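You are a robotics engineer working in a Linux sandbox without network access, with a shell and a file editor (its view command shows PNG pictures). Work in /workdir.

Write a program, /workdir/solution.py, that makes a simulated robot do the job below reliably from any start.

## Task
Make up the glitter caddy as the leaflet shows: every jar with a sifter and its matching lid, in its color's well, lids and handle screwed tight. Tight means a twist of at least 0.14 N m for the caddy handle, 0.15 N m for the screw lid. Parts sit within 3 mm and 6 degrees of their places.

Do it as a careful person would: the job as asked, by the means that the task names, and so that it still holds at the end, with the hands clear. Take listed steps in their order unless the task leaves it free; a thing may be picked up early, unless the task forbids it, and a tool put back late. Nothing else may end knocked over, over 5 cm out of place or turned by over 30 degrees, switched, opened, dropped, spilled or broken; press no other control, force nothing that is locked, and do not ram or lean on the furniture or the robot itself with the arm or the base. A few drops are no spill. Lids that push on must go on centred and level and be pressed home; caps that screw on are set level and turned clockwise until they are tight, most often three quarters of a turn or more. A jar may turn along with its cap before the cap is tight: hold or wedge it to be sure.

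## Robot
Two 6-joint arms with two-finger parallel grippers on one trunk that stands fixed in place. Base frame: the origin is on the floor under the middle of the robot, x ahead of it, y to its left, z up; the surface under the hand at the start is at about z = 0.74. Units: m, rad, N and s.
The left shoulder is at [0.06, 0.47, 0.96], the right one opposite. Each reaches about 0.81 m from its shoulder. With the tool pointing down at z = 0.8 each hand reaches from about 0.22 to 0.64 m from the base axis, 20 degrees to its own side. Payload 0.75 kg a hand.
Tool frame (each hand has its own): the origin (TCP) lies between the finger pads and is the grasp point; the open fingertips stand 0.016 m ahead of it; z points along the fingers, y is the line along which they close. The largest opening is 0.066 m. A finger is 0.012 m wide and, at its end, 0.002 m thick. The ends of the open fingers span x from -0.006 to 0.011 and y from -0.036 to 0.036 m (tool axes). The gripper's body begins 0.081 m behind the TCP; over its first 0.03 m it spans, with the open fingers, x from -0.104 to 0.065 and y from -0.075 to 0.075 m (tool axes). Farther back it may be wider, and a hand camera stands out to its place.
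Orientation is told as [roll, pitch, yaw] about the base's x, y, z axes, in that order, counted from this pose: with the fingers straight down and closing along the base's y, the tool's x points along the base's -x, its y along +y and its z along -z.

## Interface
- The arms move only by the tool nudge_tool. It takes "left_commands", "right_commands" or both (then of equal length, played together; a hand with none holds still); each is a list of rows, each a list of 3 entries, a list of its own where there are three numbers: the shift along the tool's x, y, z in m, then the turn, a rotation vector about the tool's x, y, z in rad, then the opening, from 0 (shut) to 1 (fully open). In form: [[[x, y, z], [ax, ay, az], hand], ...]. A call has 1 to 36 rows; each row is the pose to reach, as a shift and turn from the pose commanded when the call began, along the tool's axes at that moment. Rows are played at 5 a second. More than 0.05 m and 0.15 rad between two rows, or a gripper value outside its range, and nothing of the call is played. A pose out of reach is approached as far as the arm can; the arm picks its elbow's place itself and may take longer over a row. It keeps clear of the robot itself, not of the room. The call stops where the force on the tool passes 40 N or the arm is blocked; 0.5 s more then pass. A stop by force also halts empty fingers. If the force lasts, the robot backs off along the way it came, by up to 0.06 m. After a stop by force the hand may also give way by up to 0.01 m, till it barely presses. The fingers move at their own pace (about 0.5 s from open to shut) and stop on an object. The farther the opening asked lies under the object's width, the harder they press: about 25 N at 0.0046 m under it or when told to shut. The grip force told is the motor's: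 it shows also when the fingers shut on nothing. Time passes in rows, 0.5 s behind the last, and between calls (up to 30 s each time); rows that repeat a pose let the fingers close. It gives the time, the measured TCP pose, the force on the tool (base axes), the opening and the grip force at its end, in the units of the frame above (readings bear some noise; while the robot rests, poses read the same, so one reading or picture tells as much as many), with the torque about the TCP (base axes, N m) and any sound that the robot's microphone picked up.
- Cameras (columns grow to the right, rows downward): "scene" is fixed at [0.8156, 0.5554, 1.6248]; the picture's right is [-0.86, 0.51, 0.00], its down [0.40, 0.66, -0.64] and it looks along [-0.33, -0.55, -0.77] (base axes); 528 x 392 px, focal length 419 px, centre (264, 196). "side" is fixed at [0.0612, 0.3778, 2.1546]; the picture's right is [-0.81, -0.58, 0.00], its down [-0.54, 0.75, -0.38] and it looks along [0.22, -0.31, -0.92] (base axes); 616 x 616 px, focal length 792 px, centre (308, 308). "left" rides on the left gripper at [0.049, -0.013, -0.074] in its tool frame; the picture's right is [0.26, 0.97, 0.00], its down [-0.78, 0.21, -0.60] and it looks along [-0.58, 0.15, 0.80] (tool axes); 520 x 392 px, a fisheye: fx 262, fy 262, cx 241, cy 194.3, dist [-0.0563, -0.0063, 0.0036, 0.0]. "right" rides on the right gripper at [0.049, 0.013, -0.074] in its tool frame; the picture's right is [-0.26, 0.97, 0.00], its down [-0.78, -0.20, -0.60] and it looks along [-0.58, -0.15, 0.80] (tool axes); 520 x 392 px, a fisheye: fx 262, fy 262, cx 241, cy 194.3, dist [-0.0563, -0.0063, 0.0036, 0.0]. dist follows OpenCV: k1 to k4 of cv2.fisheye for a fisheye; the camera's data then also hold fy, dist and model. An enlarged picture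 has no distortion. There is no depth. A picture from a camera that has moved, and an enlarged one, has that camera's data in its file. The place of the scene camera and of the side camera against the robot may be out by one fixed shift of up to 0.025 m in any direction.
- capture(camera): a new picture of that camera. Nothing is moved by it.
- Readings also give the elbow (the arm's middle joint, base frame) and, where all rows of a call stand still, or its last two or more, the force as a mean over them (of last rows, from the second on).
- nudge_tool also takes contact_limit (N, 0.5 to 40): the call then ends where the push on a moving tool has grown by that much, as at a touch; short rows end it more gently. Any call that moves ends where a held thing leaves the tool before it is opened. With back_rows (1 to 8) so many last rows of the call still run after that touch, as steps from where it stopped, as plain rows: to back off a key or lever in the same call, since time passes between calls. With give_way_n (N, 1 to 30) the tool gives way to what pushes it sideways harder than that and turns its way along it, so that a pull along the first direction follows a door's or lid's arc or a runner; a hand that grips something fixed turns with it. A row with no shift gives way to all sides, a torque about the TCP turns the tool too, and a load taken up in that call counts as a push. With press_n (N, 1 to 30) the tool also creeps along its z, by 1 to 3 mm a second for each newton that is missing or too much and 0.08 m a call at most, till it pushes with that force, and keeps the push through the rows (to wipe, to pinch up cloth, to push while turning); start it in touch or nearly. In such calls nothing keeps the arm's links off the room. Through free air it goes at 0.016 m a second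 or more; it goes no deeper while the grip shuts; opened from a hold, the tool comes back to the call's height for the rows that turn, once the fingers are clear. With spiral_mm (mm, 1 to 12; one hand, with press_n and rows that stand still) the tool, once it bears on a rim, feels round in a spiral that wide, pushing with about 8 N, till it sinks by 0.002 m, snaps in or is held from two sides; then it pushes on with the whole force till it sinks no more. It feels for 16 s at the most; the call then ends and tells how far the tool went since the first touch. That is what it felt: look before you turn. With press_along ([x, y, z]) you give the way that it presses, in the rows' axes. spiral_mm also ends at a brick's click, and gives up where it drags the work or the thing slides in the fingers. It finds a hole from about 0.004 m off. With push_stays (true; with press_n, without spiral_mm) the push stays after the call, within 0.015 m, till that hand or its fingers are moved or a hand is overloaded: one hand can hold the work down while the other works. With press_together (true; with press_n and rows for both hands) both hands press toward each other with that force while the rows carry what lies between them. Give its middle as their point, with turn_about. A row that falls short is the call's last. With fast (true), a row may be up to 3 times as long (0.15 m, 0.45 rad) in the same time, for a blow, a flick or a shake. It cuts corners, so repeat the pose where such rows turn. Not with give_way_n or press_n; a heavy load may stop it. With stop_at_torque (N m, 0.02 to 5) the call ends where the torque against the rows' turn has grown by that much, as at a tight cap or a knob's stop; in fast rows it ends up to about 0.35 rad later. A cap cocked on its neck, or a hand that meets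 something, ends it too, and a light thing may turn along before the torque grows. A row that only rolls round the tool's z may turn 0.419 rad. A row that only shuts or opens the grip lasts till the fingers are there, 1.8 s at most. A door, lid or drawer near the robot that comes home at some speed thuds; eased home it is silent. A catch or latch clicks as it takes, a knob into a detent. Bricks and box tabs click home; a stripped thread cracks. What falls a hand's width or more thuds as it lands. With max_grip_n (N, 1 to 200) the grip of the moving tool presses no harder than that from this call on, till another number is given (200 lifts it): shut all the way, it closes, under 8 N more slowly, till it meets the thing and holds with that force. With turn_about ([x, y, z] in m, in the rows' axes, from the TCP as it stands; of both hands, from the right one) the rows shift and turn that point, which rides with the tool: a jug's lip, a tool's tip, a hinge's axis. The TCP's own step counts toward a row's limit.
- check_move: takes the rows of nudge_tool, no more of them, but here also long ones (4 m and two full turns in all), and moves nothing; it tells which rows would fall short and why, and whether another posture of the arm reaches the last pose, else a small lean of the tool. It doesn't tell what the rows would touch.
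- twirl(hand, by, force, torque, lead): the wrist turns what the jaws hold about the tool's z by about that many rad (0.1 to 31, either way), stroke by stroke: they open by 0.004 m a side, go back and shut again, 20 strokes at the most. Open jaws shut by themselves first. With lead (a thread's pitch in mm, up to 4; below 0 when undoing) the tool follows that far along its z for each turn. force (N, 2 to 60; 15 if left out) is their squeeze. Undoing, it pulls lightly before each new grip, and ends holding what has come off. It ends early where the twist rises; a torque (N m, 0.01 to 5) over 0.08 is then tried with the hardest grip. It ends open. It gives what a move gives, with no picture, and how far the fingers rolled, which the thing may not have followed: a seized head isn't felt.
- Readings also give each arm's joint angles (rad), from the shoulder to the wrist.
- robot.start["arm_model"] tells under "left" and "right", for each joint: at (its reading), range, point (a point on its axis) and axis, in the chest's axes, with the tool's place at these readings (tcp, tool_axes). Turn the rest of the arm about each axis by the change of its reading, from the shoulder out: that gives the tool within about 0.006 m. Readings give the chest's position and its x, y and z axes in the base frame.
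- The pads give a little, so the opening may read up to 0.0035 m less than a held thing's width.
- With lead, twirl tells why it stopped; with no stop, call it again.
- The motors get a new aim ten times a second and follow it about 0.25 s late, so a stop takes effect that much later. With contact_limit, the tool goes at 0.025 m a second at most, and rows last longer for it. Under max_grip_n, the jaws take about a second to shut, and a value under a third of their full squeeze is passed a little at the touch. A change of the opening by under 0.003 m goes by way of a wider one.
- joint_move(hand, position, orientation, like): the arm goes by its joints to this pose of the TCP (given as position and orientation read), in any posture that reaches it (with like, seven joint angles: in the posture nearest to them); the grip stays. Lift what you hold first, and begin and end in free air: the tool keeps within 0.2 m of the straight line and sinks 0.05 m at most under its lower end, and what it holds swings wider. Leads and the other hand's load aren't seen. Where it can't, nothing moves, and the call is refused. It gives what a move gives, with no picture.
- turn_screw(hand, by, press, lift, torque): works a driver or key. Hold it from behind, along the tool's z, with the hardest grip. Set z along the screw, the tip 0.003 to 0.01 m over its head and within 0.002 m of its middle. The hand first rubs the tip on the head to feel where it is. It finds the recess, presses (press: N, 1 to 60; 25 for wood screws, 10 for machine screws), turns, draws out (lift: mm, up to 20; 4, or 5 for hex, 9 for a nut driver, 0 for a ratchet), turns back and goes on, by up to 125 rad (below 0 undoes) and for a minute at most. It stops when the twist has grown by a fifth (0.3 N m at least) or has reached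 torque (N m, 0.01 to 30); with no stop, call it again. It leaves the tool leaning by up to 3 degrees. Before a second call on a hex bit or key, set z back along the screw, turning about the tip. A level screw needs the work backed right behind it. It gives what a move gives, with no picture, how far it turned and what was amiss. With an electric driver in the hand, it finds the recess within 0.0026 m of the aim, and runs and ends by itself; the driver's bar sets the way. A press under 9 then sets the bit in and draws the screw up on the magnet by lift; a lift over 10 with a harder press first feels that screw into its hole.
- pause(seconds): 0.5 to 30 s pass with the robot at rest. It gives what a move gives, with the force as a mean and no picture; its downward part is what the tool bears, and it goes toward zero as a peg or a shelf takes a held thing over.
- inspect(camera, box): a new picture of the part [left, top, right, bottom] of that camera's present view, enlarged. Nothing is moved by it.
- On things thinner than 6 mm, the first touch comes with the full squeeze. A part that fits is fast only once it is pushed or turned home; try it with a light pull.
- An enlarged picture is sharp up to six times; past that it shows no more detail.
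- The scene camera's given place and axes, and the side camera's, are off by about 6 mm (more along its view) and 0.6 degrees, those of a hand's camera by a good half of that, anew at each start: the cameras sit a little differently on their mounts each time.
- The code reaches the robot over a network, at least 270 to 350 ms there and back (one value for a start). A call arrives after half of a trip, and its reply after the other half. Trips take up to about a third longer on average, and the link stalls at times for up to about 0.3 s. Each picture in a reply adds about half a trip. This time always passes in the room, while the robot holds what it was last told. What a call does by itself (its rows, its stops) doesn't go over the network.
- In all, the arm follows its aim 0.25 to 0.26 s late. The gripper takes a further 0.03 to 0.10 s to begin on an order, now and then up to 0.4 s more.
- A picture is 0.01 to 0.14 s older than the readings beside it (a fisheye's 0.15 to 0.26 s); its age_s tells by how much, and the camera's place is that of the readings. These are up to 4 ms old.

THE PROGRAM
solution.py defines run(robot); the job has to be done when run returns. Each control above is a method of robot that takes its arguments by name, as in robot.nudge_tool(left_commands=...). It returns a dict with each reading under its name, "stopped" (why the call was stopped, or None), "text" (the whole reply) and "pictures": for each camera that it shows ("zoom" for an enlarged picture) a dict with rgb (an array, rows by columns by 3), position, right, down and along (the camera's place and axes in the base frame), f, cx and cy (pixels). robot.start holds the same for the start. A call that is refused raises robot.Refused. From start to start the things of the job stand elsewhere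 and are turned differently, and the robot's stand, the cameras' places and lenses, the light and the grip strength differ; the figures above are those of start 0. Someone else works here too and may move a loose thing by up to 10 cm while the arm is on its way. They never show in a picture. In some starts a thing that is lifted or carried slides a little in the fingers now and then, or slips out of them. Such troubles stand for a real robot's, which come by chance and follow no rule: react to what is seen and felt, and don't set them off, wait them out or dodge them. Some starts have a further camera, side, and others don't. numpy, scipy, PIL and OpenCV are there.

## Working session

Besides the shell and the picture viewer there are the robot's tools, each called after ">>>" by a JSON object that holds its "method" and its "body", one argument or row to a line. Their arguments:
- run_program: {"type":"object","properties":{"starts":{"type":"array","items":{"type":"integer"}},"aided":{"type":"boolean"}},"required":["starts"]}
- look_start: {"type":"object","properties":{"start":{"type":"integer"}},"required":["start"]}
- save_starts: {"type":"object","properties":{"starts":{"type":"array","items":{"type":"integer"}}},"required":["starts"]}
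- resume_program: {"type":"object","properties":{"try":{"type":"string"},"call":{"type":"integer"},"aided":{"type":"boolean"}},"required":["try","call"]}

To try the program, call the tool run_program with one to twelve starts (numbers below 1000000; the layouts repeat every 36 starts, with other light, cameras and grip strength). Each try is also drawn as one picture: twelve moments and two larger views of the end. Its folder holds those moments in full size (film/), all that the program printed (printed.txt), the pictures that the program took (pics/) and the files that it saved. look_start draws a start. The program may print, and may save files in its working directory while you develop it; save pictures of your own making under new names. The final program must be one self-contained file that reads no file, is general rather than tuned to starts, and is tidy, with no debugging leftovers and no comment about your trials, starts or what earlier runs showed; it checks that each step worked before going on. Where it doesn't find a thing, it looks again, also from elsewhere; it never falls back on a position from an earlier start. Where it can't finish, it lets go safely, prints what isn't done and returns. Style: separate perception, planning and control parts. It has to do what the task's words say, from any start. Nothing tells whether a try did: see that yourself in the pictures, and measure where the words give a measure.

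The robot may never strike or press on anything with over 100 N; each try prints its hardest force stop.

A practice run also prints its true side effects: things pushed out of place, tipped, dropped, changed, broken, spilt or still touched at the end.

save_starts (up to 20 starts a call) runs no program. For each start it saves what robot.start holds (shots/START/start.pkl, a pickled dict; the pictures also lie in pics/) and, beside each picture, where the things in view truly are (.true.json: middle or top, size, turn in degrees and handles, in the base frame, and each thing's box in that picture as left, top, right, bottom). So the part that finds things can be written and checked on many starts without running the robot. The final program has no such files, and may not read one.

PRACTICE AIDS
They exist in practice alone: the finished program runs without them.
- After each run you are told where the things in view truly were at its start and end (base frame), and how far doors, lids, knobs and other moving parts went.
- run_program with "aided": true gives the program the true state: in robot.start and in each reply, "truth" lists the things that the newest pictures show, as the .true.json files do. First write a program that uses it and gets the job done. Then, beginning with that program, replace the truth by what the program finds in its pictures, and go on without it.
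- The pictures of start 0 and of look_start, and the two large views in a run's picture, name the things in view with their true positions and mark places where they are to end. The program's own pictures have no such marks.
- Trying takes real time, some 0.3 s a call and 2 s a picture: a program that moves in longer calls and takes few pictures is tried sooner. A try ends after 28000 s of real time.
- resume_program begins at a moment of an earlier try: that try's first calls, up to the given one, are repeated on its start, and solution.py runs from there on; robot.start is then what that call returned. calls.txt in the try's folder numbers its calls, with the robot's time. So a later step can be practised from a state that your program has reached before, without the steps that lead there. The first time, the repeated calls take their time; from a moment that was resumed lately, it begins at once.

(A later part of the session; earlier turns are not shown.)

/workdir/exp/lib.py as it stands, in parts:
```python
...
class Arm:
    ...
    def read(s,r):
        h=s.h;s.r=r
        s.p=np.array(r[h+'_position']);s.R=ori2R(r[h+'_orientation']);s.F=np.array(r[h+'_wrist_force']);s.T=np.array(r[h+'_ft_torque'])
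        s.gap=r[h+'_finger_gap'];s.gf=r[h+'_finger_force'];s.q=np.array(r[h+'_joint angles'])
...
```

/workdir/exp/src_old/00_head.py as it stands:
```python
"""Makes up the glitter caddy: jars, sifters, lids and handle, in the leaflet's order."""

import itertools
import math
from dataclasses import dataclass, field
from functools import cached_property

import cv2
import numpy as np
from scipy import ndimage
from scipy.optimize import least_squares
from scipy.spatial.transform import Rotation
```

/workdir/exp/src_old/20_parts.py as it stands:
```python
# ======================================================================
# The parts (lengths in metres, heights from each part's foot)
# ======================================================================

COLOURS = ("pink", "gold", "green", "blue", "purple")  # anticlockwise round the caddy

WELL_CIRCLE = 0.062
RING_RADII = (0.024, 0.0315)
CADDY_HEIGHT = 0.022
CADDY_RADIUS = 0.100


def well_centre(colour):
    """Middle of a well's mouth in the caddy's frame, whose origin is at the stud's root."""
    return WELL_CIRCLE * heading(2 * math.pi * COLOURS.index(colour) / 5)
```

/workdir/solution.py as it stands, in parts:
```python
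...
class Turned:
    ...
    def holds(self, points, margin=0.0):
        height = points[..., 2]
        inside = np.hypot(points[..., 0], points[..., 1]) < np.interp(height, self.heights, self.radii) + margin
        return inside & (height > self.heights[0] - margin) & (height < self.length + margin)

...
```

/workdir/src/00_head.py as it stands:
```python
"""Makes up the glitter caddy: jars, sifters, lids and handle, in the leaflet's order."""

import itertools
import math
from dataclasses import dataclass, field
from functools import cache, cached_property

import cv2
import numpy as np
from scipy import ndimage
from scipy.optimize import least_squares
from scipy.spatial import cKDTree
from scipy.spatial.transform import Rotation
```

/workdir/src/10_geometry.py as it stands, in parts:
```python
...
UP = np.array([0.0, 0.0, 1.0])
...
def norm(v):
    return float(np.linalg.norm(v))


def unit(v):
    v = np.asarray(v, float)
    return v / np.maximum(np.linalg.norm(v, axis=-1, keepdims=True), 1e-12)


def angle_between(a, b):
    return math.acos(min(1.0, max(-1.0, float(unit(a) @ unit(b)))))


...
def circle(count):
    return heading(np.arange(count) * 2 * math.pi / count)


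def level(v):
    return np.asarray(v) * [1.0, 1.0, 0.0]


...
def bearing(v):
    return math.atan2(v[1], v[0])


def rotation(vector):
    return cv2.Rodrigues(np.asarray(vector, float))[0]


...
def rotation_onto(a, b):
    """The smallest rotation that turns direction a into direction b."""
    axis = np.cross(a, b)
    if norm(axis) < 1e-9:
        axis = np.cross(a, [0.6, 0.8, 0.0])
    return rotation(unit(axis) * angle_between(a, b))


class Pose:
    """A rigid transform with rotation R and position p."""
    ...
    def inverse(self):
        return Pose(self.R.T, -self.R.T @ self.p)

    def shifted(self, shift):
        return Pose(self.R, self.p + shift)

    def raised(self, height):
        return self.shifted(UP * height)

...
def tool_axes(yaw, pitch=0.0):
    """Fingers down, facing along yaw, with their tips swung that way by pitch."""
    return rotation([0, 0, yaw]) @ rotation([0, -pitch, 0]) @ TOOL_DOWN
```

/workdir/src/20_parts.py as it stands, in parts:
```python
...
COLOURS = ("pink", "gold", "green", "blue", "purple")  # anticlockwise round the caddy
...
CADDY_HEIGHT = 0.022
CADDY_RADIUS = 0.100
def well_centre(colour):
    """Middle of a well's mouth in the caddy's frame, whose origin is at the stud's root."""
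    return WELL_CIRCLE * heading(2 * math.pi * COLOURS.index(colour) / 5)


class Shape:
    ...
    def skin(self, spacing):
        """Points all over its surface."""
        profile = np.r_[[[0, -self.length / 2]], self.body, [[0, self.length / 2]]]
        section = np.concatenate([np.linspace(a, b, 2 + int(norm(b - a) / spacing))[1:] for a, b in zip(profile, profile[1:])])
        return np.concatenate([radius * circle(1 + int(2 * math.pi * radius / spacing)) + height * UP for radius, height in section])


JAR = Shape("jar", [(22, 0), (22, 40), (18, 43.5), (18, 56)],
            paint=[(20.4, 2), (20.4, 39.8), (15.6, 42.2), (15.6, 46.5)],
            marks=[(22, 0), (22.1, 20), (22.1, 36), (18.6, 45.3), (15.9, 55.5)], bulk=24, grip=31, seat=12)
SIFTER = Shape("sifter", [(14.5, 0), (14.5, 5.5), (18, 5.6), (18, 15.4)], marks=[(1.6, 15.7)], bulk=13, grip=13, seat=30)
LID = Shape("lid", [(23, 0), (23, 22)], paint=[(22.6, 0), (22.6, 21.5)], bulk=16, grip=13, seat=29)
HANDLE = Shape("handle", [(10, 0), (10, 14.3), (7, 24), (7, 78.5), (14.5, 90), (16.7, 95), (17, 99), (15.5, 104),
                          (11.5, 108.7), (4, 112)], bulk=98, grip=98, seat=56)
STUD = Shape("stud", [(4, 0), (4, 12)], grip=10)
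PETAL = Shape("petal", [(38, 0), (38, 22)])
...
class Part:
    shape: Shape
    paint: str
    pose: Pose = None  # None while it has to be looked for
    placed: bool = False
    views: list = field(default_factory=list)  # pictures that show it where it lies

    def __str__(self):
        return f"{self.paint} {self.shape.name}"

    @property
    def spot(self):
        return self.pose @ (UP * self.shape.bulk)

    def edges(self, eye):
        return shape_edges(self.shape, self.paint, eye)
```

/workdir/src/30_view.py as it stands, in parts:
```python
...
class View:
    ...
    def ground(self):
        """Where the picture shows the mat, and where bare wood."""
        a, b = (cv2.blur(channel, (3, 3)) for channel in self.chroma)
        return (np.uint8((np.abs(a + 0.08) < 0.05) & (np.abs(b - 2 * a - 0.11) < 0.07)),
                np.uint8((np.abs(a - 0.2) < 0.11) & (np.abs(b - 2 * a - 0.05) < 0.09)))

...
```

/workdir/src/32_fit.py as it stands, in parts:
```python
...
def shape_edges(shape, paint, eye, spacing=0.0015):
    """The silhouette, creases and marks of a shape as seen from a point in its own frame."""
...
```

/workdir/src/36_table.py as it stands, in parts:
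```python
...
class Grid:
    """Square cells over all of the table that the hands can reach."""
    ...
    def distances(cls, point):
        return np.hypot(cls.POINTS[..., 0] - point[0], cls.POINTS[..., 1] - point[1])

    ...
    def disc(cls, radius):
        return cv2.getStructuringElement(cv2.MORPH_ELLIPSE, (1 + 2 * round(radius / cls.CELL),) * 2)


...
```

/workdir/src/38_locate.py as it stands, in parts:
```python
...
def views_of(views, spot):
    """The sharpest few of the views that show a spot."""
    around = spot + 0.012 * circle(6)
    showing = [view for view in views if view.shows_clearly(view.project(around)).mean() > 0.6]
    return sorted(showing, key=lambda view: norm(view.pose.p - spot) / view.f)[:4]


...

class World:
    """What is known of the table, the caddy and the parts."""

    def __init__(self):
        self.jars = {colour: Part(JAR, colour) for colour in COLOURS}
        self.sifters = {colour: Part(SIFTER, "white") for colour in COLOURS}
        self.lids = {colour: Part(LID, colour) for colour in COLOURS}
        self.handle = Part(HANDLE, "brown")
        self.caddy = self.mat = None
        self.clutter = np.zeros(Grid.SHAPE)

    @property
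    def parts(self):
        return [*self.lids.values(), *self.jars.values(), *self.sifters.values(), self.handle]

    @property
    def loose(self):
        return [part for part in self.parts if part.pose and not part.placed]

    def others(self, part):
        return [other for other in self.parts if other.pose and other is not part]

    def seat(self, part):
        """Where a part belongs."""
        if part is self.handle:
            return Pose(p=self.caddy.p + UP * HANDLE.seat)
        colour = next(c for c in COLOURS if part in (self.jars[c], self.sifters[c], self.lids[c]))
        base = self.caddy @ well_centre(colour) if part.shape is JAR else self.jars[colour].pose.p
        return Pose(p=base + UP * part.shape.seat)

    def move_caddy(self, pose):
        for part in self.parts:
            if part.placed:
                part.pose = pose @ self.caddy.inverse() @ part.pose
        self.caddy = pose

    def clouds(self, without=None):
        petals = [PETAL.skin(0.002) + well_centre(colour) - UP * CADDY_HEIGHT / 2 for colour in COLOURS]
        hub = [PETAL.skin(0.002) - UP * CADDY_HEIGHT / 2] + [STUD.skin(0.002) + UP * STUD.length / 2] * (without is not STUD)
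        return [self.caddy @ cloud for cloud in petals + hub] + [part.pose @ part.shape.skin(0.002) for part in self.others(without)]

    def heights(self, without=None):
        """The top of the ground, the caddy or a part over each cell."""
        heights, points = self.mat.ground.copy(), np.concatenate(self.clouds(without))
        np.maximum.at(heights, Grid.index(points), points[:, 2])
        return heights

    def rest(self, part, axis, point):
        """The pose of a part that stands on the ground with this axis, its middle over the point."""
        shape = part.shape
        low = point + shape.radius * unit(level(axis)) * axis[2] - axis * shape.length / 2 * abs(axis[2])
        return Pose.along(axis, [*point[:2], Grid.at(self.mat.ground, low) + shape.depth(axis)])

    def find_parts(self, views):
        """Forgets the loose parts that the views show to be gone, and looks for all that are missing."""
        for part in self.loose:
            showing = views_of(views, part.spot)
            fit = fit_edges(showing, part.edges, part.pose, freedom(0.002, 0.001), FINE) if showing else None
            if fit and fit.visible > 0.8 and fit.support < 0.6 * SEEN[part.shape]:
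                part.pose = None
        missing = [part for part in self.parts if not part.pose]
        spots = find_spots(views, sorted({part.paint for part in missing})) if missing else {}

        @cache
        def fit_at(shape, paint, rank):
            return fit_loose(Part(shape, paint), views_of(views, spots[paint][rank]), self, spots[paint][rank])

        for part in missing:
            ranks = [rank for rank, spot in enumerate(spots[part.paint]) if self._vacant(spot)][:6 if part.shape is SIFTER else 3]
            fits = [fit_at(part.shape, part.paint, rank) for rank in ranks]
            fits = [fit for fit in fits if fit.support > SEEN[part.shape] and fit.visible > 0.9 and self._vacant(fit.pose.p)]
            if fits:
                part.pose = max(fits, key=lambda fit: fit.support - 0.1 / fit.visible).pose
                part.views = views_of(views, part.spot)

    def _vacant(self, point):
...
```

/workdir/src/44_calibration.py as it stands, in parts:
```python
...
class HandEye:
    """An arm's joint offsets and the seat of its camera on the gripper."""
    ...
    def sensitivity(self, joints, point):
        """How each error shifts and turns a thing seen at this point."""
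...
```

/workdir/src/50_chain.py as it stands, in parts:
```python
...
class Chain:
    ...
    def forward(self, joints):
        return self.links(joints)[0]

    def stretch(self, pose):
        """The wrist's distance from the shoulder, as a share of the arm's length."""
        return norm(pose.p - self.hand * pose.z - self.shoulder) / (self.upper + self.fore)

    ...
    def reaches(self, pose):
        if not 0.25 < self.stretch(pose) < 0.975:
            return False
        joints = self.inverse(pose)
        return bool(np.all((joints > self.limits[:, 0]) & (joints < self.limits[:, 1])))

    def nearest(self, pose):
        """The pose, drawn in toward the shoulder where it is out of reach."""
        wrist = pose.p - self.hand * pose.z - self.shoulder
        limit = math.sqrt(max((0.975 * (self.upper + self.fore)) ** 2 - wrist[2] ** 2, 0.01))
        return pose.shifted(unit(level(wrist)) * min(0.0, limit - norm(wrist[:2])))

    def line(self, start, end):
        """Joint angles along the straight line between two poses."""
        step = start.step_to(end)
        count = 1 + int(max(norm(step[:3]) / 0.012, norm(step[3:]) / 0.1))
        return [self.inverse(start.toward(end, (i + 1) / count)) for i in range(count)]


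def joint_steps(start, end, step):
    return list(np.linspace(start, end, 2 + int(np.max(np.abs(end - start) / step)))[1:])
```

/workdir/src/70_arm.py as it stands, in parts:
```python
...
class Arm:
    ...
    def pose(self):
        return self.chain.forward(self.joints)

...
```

```bash
cd /workdir && cp -r src exp/src_v1 && python - <<'EOF'
import re
def sub(f,a,b):
    s=open(f).read(); assert a in s,(f,a); open(f,'w').write(s.replace(a,b,1))
sub('src/20_parts.py','''    paint: str
    pose: Pose = None  # None while it has to be looked for
    placed: bool = False
    views: list = field(default_factory=list)  # pictures that show it where it lies

    def __str__(self):
        return f"{self.paint} {self.shape.name}"
''','''    paint: str
    well: str = None  # the colour of the well that it belongs to
    pose: Pose = None  # None while it has to be looked for
    placed: bool = False
    done: bool = False

    def __str__(self):
        return f"{self.shape.name} for the {self.well} well" if self.well else self.shape.name
''')
sub('src/20_parts.py','''    def edges(self, eye):
        return shape_edges(self.shape, self.paint, eye)
''','''    @property
    def cloud(self):
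        return self.pose @ self.shape.skin(0.002)

    def edges(self, eye):
        return shape_edges(self.shape, self.paint, eye)
''')
sub('src/20_parts.py','grip=10)','grip=11.5)')
sub('src/00_head.py','dataclass, field','dataclass')
s=open('src/38_locate.py').read()
a=s.index('class World:');b=s.index('    def rest(self')
s=s[:a]+'''class World:
    """What is known of the table, the caddy and the parts."""

    def __init__(self):
        self.jars = [Part(JAR, colour, colour) for colour in COLOURS]
        self.sifters = [Part(SIFTER, "white", colour) for colour in COLOURS]
        self.lids = [Part(LID, colour, colour) for colour in COLOURS]
        self.handle = Part(HANDLE, "brown")
        self.parts = [*self.lids, *self.jars, *self.sifters, self.handle]
        self.caddy = self.mat = None
        self.clutter = np.zeros(Grid.SHAPE)

    @property
    def loose(self):
        return [part for part in self.parts if part.pose and not part.placed]

    def others(self, *without):
        return [part for part in self.parts if part.pose and part not in without]

    def under(self, part):
        """The parts that this one goes on, the lowest first."""
        shapes = {SIFTER: (JAR,), LID: (JAR, SIFTER)}.get(part.shape, ())
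        return [other for other in self.parts if other.well == part.well and other.shape in shapes]

    def seat(self, part):
        """Where a part belongs."""
        if self.under(part):
            base = self.under(part)[0].pose.p
        else:
            base = self.caddy @ well_centre(part.well) if part.well else self.caddy.p
        return Pose(p=base + UP * part.shape.seat)

    def move_caddy(self, pose):
        for part in self.parts:
            if part.placed:
                part.pose = pose @ self.caddy.inverse() @ part.pose
        self.caddy = pose

    def clouds(self, *without):
        middles = [np.zeros(3), *map(well_centre, COLOURS)]
        caddy = [PETAL.skin(0.002) + middle - UP * CADDY_HEIGHT / 2 for middle in middles]
        caddy += [STUD.skin(0.002) + UP * STUD.length / 2] * (STUD not in without)
        return [self.caddy @ cloud for cloud in caddy] + [part.cloud for part in self.others(*without)]

    def heights(self, *without):
        """The top of the ground, the caddy or a part over each cell."""
        heights, points = self.mat.ground.copy(), np.concatenate(self.clouds(*without))
        np.maximum.at(heights, Grid.index(points), points[:, 2])
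        return heights

    def covers(self, point, *without):
        """The parts near enough to hide something at this point."""
        return [part for part in self.others(*without) if norm(level(part.pose.p - point)) < 0.16]

'''+s[b:]
s=s.replace('''                part.views = views_of(views, part.spot)
''','')
open('src/38_locate.py','w').write(s)
EOF
cat > src/60_plan.py <<'EOF'
# ======================================================================
# Planning: grasps, places and paths
# ======================================================================

SCREWING_SIDE, HELPING_SIDE = SIDES = "right", "left"
STATION_REACH = 0.505  # from the screwing arm's shoulder to the caddy's stud
FULL_GAP = 0.066
PAD = np.array([0.0, 0.0, 0.009])  # where the pads' ends bear, in the tool's frame
LIFT = 0.06
SLANTS = np.radians([0, 10, -10, 20, -20, 30, -30, 38, -38, 46, -46, 55, -55, 65, -65, 80, -80, 95, -95, 135, -135])
SEATING_SLANT = {JAR: np.radians([-21, 39]), SIFTER: np.radians([-11, 31]), LID: (-0.01, 0.01), HANDLE: (-0.01, 0.01)}
ROOM_TO_GRASP, ROOM_TO_LEAVE = 0.009, 0.005


@cache
def gripper_points(gap):
    """Points on the gripper's skin, with a margin round its body."""
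    z = np.array([16, 10, 3, -5, -14, -24, -38, -50, -65])
    half_width = np.interp(-z, [-16, 50, 65], [7, 28, 24])
    thickness = np.interp(-z, [-16, 38], [2.5, 23])
    fingers = [np.c_[1.5 + edge * half_width, side * (gap * 500 + depth * thickness), z]
               for edge in (-1, 0, 1) for side in (-1, 1) for depth in (0, 1)]
    rail = itertools.product((-25, 0, 25), range(-80, 81, 16), (-74, -105))
    camera = itertools.product((40, 70), (-25, 0, 25), (-64, -90))
    housing = itertools.product((-115, -95, -75, -55, -35), (-36, -12, 12, 36), (-99, -150))
    wrist = itertools.product((-35, 35), (-35, 0, 35), (-150, -200))
    return np.concatenate(fingers + [list(box) for box in (rail, camera, housing, wrist)]) / 1000


def holding(shape, slant):
    """A part's pose in the tool's frame when the fingers lean against its axis by the slant."""
    R = rotation([0, slant, 0]) @ np.diag([1.0, -1.0, -1.0])
    return Pose(R, PAD - R[:, 2] * shape.grip)


def open_gap(shape, room):
    return min(FULL_GAP, 2 * (shape.radius + room))


def brought_to(tool, hold, goal):
    """The tool's pose, least changed, in which what it holds has the goal's place and axis."""
    return Pose(rotation_onto((tool @ hold).z, goal.z) @ (tool @ hold).R, goal.p) @ hold.inverse()


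class Obstacles:
    """Height maps of all that stands on the table, grown by a margin."""

    def __init__(self, world, *without, across=0.003, above=0.0015):
        self.sure, self.unsure = (cv2.dilate(layer, Grid.disc(across)) + above for layer in (world.heights(*without), world.clutter))

    @classmethod
    def for_travel(cls, world, load):
        """With wide margins, and wherever someone may have pushed a loose part since it was seen."""
        obstacles = cls(world, load, across=0.018, above=0.015)
        for part in world.loose:
            if part is not load:
                near = Grid.distances(part.pose.p) < 0.125
                obstacles.sure[near] = np.maximum(obstacles.sure[near], part.cloud[:, 2].max() + 0.01)
        return obstacles

    def cost(self, points):
        """About 1 for a solid collision; less for a graze, or where clutter only may be."""
        index, z = Grid.index(points), points[..., 2]
        sure = np.clip((self.sure[index] - z) / 0.004, 0, 1)
        unsure = np.clip((self.unsure[index] - z) / 0.008, 0, 1) * np.interp(z, [0.77, 0.84], [0.8, 0.2])
        return float(sure.max() + unsure.max() + sure.mean() + unsure.mean())


@dataclass
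class Stance:
    cost: float
    tool: Pose


def best_stance(chain, pose, hold, gap, obstacles, roll=0.0):
    """The best way round a part's axis for the hand to hold it at this pose, if there is one."""
    stances, points = [], gripper_points(gap)
    for turn in np.arange(24) * math.pi / 12:
        tool = pose @ Pose(rotation(UP * turn)) @ hold.inverse()
        if tool.z[2] < -0.25 and chain.reaches(tool) and chain.reaches(tool.raised(LIFT)):
            joints = chain.inverse(tool)
            if abs(joints[5]) < 2.7:
                cloud = tool @ points
                strain = 8 * max(0.0, chain.stretch(tool) - 0.93) + 0.1 * abs(joints[3]) + 0.04 * abs(joints[5] - roll)
                stances.append(Stance(10 * obstacles.cost(np.r_[cloud, cloud - 0.03 * tool.z]) + strain + (1 + tool.z[2]), tool))
    return min(stances, key=lambda stance: stance.cost, default=None)


@dataclass
class Transfer:
    """One arm takes a part at the grasp and brings it to the goal."""
    cost: float
    side: str
    grasp: Pose
    slant: float
    goal: Pose
    seats: bool


class Planner:
    TOLERABLE = 5.0

    def __init__(self, world, chains):
        self.world, self.chains = world, chains

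    def release(self, part, side, hold, goal, obstacles, roll=0.0):
        return best_stance(self.chains[side], goal, hold, open_gap(part.shape, ROOM_TO_LEAVE), obstacles, roll)

    def transfer(self, part, keep_out=None):
        """The next move of a part: to its seat if one grasp does it, else to a better spot on the mat.

        With keep_out (points), it only moves away from those."""
        world, shape = self.world, part.shape
        around = Obstacles(world, part)
        grasps = {(side, slant): best_stance(chain, part.pose, holding(shape, slant), open_gap(shape, ROOM_TO_GRASP), around)
                  for side, chain in self.chains.items() for slant in SLANTS}
        grasps = {key: stance for key, stance in grasps.items() if stance}

        def options(goal, keys, extra, obstacles=around):
            for side, slant in keys:
                release = self.release(part, side, holding(shape, slant), goal, obstacles)
                if release:
                    cost = grasps[side, slant].cost + release.cost + 0.5 * abs(slant) + extra
                    yield Transfer(cost, side, grasps[side, slant].tool, slant, goal, seats=not extra)

        def stages():
            if keep_out is None:
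                low, high = SEATING_SLANT[shape]
                yield options(world.seat(part), [key for key in grasps if low < key[1] < high], 0.0,
                              Obstacles(world, part, *world.under(part)))
            spots = self._free_spots(part, keep_out)
            for cost, spot in spots:
                yield options(world.rest(part, UP, spot), grasps, 1.5 + cost)
            for cost, spot in spots if part.pose.z[2] < 0.8 else ():
                for side, chain in self.chains.items():
                    lying = world.rest(part, unit(np.cross(UP, spot - chain.shoulder)), spot)
                    yield options(lying, [key for key in grasps if key[0] == side], 4.0 + cost)

        found = []
        for count, stage in enumerate(stages()):
            found += stage
            if count % 5 == 0 and any(option.cost < self.TOLERABLE - 2 * option.seats for option in found):
                break
        return min(found, key=lambda option: option.cost, default=None)

    def put_down(self, part, side, hold):
        """A free spot, upright or else lying, for a part that is in the hand."""
        obstacles = Obstacles(self.world, part)
        for axis in (UP, *circle(4), -UP):
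            for _, spot in self._free_spots(part):
                goal = self.world.rest(part, axis, spot)
                release = self.release(part, side, hold, goal, obstacles)
                if release and release.cost < self.TOLERABLE:
                    return goal
        return None

    def _free_spots(self, part, keep_out=None):
        """Roomy spots on the mat with their costs, those first that the screwing arm reaches best."""
        taken = (self.world.heights(part) > MAT_TOP + 0.002) | (self.world.clutter > 0)
        room = ndimage.distance_transform_edt(~taken) * Grid.CELL
        for point in [self.world.caddy.p] if keep_out is None else keep_out:
            room = np.minimum(room, Grid.distances(point) - CADDY_RADIUS - 0.01)
        reach = Grid.distances(self.chains[SCREWING_SIDE].shoulder)
        costs = 20 * np.maximum(0.06 - room, 0) + 6 * np.maximum(reach - 0.53, 0) + Grid.distances(part.pose.p)
        costs[(room < 0.036) | (self.world.mat.margin < 0.028)] = np.inf
        spots = []
        while len(spots) < 30 and np.isfinite(costs.min()):
            cell = np.unravel_index(costs.argmin(), costs.shape)
            spots.append((costs[cell], Grid.POINTS[cell]))
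            costs[Grid.distances(Grid.POINTS[cell]) < 0.05] = np.inf
        return spots

    def caddy_track(self):
        """Points from the caddy to where one hand reaches every well from straight above."""
        world, helper = self.world, self.chains[HELPING_SIDE]
        allowed = (Grid.distances(self.chains[SCREWING_SIDE].shoulder) < STATION_REACH) & (world.mat.margin > 0.08)
        clear = ndimage.distance_transform_edt(world.clutter == 0) * Grid.CELL

        def cost(track):
            return (norm(level(track[-1] - helper.shoulder)) + 0.02 * len(self.in_the_way(track))
                    + max(0.0, CADDY_RADIUS - Grid.at(world.mat.margin, track[-1]))
                    + 3 * max(0.0, CADDY_RADIUS + 0.01 - Grid.at(clear, track[-1])))

        stations = Grid.POINTS[::2, ::2][allowed[::2, ::2]] + UP * world.caddy.p[2]
        return min((np.linspace(world.caddy.p, station, 8) for station in stations), key=cost)

    def caddy_in_reach(self):
        return norm(level(self.world.caddy.p - self.chains[SCREWING_SIDE].shoulder)) < STATION_REACH + 0.012

    def in_the_way(self, track):
        def gap(part):
            ends = part.pose @ np.outer([-0.5, 0, 0.5], UP * part.shape.length)
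            return np.linalg.norm(level(track[:, None] - ends), axis=2).min() - CADDY_RADIUS - part.shape.radius
        return [part for part in self.world.loose if gap(part) < (0.022 if part.shape is HANDLE else 0.012)]

    def sequence(self):
        """All parts in the leaflet's order, the wells far from the helping arm first.

        The sifters are alike, so the ones far from that arm get those wells."""
        world, shoulder = self.world, self.chains[HELPING_SIDE].shoulder
        wells = sorted(COLOURS, key=lambda colour: -norm(world.caddy @ well_centre(colour) - shoulder))
        for sifter, well in zip(sorted(world.sifters, key=lambda part: -norm(part.pose.p - shoulder) if part.pose else 0), wells):
            sifter.well = well
        return [part for kind in (world.jars, world.sifters, world.lids)
                for part in sorted(kind, key=lambda part: wells.index(part.well))] + [world.handle]


def route(chain, joints, goal, points, obstacles):
    """Joint angles from here to a pose, over what is in the way and no higher than that takes."""
    start, options = chain.forward(joints), []
    lowest = min(start.p[2], goal.p[2])
    for rise in np.arange(0, 0.3, 0.015):
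        first, last = (chain.nearest(pose.raised(max(0.0, lowest + rise - pose.p[2]))) for pose in (start, goal))
        cruise = joint_steps(chain.inverse(first), chain.inverse(last), np.array([0.02, 0.03, 0.04, 0.08, 0.06, 0.15]))
        cost = obstacles.cost(np.array([chain.forward(step) @ points for step in cruise]))
        options.append((cost + 0.5 * rise, first, cruise, last))
        if cost == 0:
            break
    _, first, cruise, last = min(options, key=lambda option: option[0])
    return chain.line(start, first) + cruise + chain.line(last, goal)


def viewpoint(chain, mount, point, distance, slant=0.2, swing=0.0):
    """A tool pose from which the hand's camera looks down at a point, no steeper than the slant."""
    aim = unit(mount.z + 1.2 * UP)
    for extra in np.arange(0, 1.2, 0.05):
        R = tool_axes(bearing(point - chain.shoulder) + swing, slant + extra - angle_between(aim, UP))
        tool = Pose(R, point - R @ (mount.p + distance * aim))
        if chain.reaches(tool):
            return tool
    return chain.nearest(Pose(tool_axes(bearing(point - chain.shoulder), 0.3), point + UP * (distance - 0.08)))


def peeping_pose(tool, mount, point, height):
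    """The tool, raised by the height and shifted till its camera sees the point past what it holds."""
    camera = tool.raised(height) @ mount
    sight = tool.z + 0.45 * camera.z
    return tool.raised(height).shifted(point - camera.p - sight * (point - camera.p)[2] / sight[2])


def calibration_postures(eye, point, count):
    """Postures, high over everything, whose views of a point tell most about an arm's errors."""
    chain, mount, options = eye.chain, eye.mount, []
    for pitch, lean, roll, distance in itertools.product((0, 0.35, 0.7, 1.0), (-0.35, 0, 0.35),
                                                         (-1.6, -0.8, 0, 0.8, 1.6), (0.22, 0.26, 0.3, 0.36)):
        R = tool_axes(bearing(point - chain.shoulder), pitch) @ rotation([lean, 0, 0]) @ rotation([0, 0, roll])
        tool = Pose(R, point - R @ (mount.p + distance * unit(mount.z + 0.6 * UP)))
        steep = unit((tool @ mount).p - point)[2] > 0.6
        high = (tool @ gripper_points(FULL_GAP))[:, 2].min() > MAT_TOP + HANDLE.length + 0.025
        if steep and high and chain.reaches(tool) and tool.p[0] < point[0] + 0.02:
            joints = chain.inverse(tool)
            gains = np.c_[eye.sensitivity(joints, point) * HandEye.SPREAD, np.diag([0.05, 0.05, 0.05, 0, 0, 0.1])]
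            gains /= SIGHTING_NOISE[:, None]
            options.append((joints, gains.T @ gains))
    known, postures = np.eye(18), []
    while options and len(postures) < count:
        joints, gain = options.pop(int(np.argmax([np.linalg.slogdet(known + option[1])[1] for option in options])))
        known = known + gain
        postures.append(joints)
    return sorted(postures, key=lambda joints: joints[5])


EOF
grep -h "stop_at_torque" runs/01[6-9]_start18/log.txt runs/020_start18/log.txt | cut -c1-330 | head -12
```

```text
 #5 nudge r 15 {'press_n': 6, 'stop_at_torque': 0.05} t166 [ 466.1 -183.1  818.6] F [ 1. -0.  3.] T [-0.08 -0.01 -0.01] gap 43.2/33 stopped in row 8 (right hand): the torque grew by the amount asked; the commanded pose is now the measured one ['stopped in row 8 (right hand): the torque grew by the amount asked; the commanded pos
 #10 nudge r 15 {'press_n': 6, 'stop_at_torque': 0.1} t176 [ 466.1 -183.   818. ] F [ 0. -0.  3.] T [-0.12  0.01 -0.02] gap 43.0/33 stopped in row 13 (right hand): the torque grew by the amount asked; the commanded pose is now the measured one ['stopped in row 13 (right hand): the torque grew by the amount asked; the commanded p
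 #15 nudge r 15 {'press_n': 12, 'stop_at_torque': 0.1} t185 [ 466.7 -182.1  817.8] F [ 0. -1.  4.] T [-0.02 -0.05 -0.02] gap 43.4/32 stopped in row 9 (right hand): the torque grew by the amount asked; the commanded pose is now the measured one ['stopped in row 9 (right hand): the torque grew by the amount asked; the commanded po
 #20 nudge r 15 {'press_n': 12, 'stop_at_torque': 0.15} t194 [ 467.6 -180.7  816.2] F [-0. -0.  3.] T [-0.05 -0.17  0.01] gap 43.2/31 stopped in row 11 (right hand): the torque grew by the amount asked; the commanded pose is now the measured one ['stopped in row 11 (right hand): the torque grew by the amount asked; the commanded
 #25 nudge r 15 {'press_n': 16, 'stop_at_torque': 0.15} t203 [ 468.8 -180.5  814.5] F [0. 1. 5.] T [-0.04  0.04 -0.04] gap 43.4/32 stopped in row 9 (right hand): the torque grew by the amount asked; the commanded pose is now the measured one ['stopped in row 9 (right hand): the torque grew by the amount asked; the commanded pose
 #30 nudge r 15 {'press_n': 16, 'stop_at_torque': 0.2} t211 [ 470.3 -181.6  812.8] F [ 0. -0.  5.] T [-0.13 -0.05 -0.01] gap 43.2/31 stopped in row 10 (right hand): the torque grew by the amount asked; the commanded pose is now the measured one ['stopped in row 10 (right hand): the torque grew by the amount asked; the commanded 
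 #35 nudge r 15 {'press_n': 20, 'stop_at_torque': 0.2} t219 [ 473.1 -182.6  811.6] F [0. 1. 4.] T [-0.24  0.01  0.  ] gap 43.2/32 stopped in row 9 (right hand): the torque grew by the amount asked; the commanded pose is now the measured one ['stopped in row 9 (right hand): the torque grew by the amount asked; the commanded pose 
 #27 nudge r 5 {'press_n': 4, 'stop_at_torque': 0.2} t210 [ 442.9 -121.8  879.8] F [-2. -3. 14.] T [-0.48  0.37  0.04] gap 32.2/33  
 #28 nudge r 5 {'press_n': 4, 'stop_at_torque': 0.2} t212 [ 442.5 -122.1  879.8] F [-2. -2.  4.] T [-0.15 -0.09  0.09] gap 32.2/33  
 #29 nudge r 5 {'press_n': 4, 'stop_at_torque': 0.2} t214 [ 442.6 -120.9  879.5] F [-3. -3.  4.] T [-0.12 -0.3   0.04] gap 32.2/33  
 #30 nudge r 5 {'press_n': 4, 'stop_at_torque': 0.2} t216 [ 442.6 -120.3  879.2] F [-5. -4.  7.] T [-0.25 -0.1   0.05] gap 32.2/33  
 #31 nudge r 5 {'press_n': 4, 'stop_at_torque': 0.2} t218 [ 442.5 -120.1  878.8] F [-6. -6.  6.] T [-0.16  0.03  0.01] gap 32.2/33  
```

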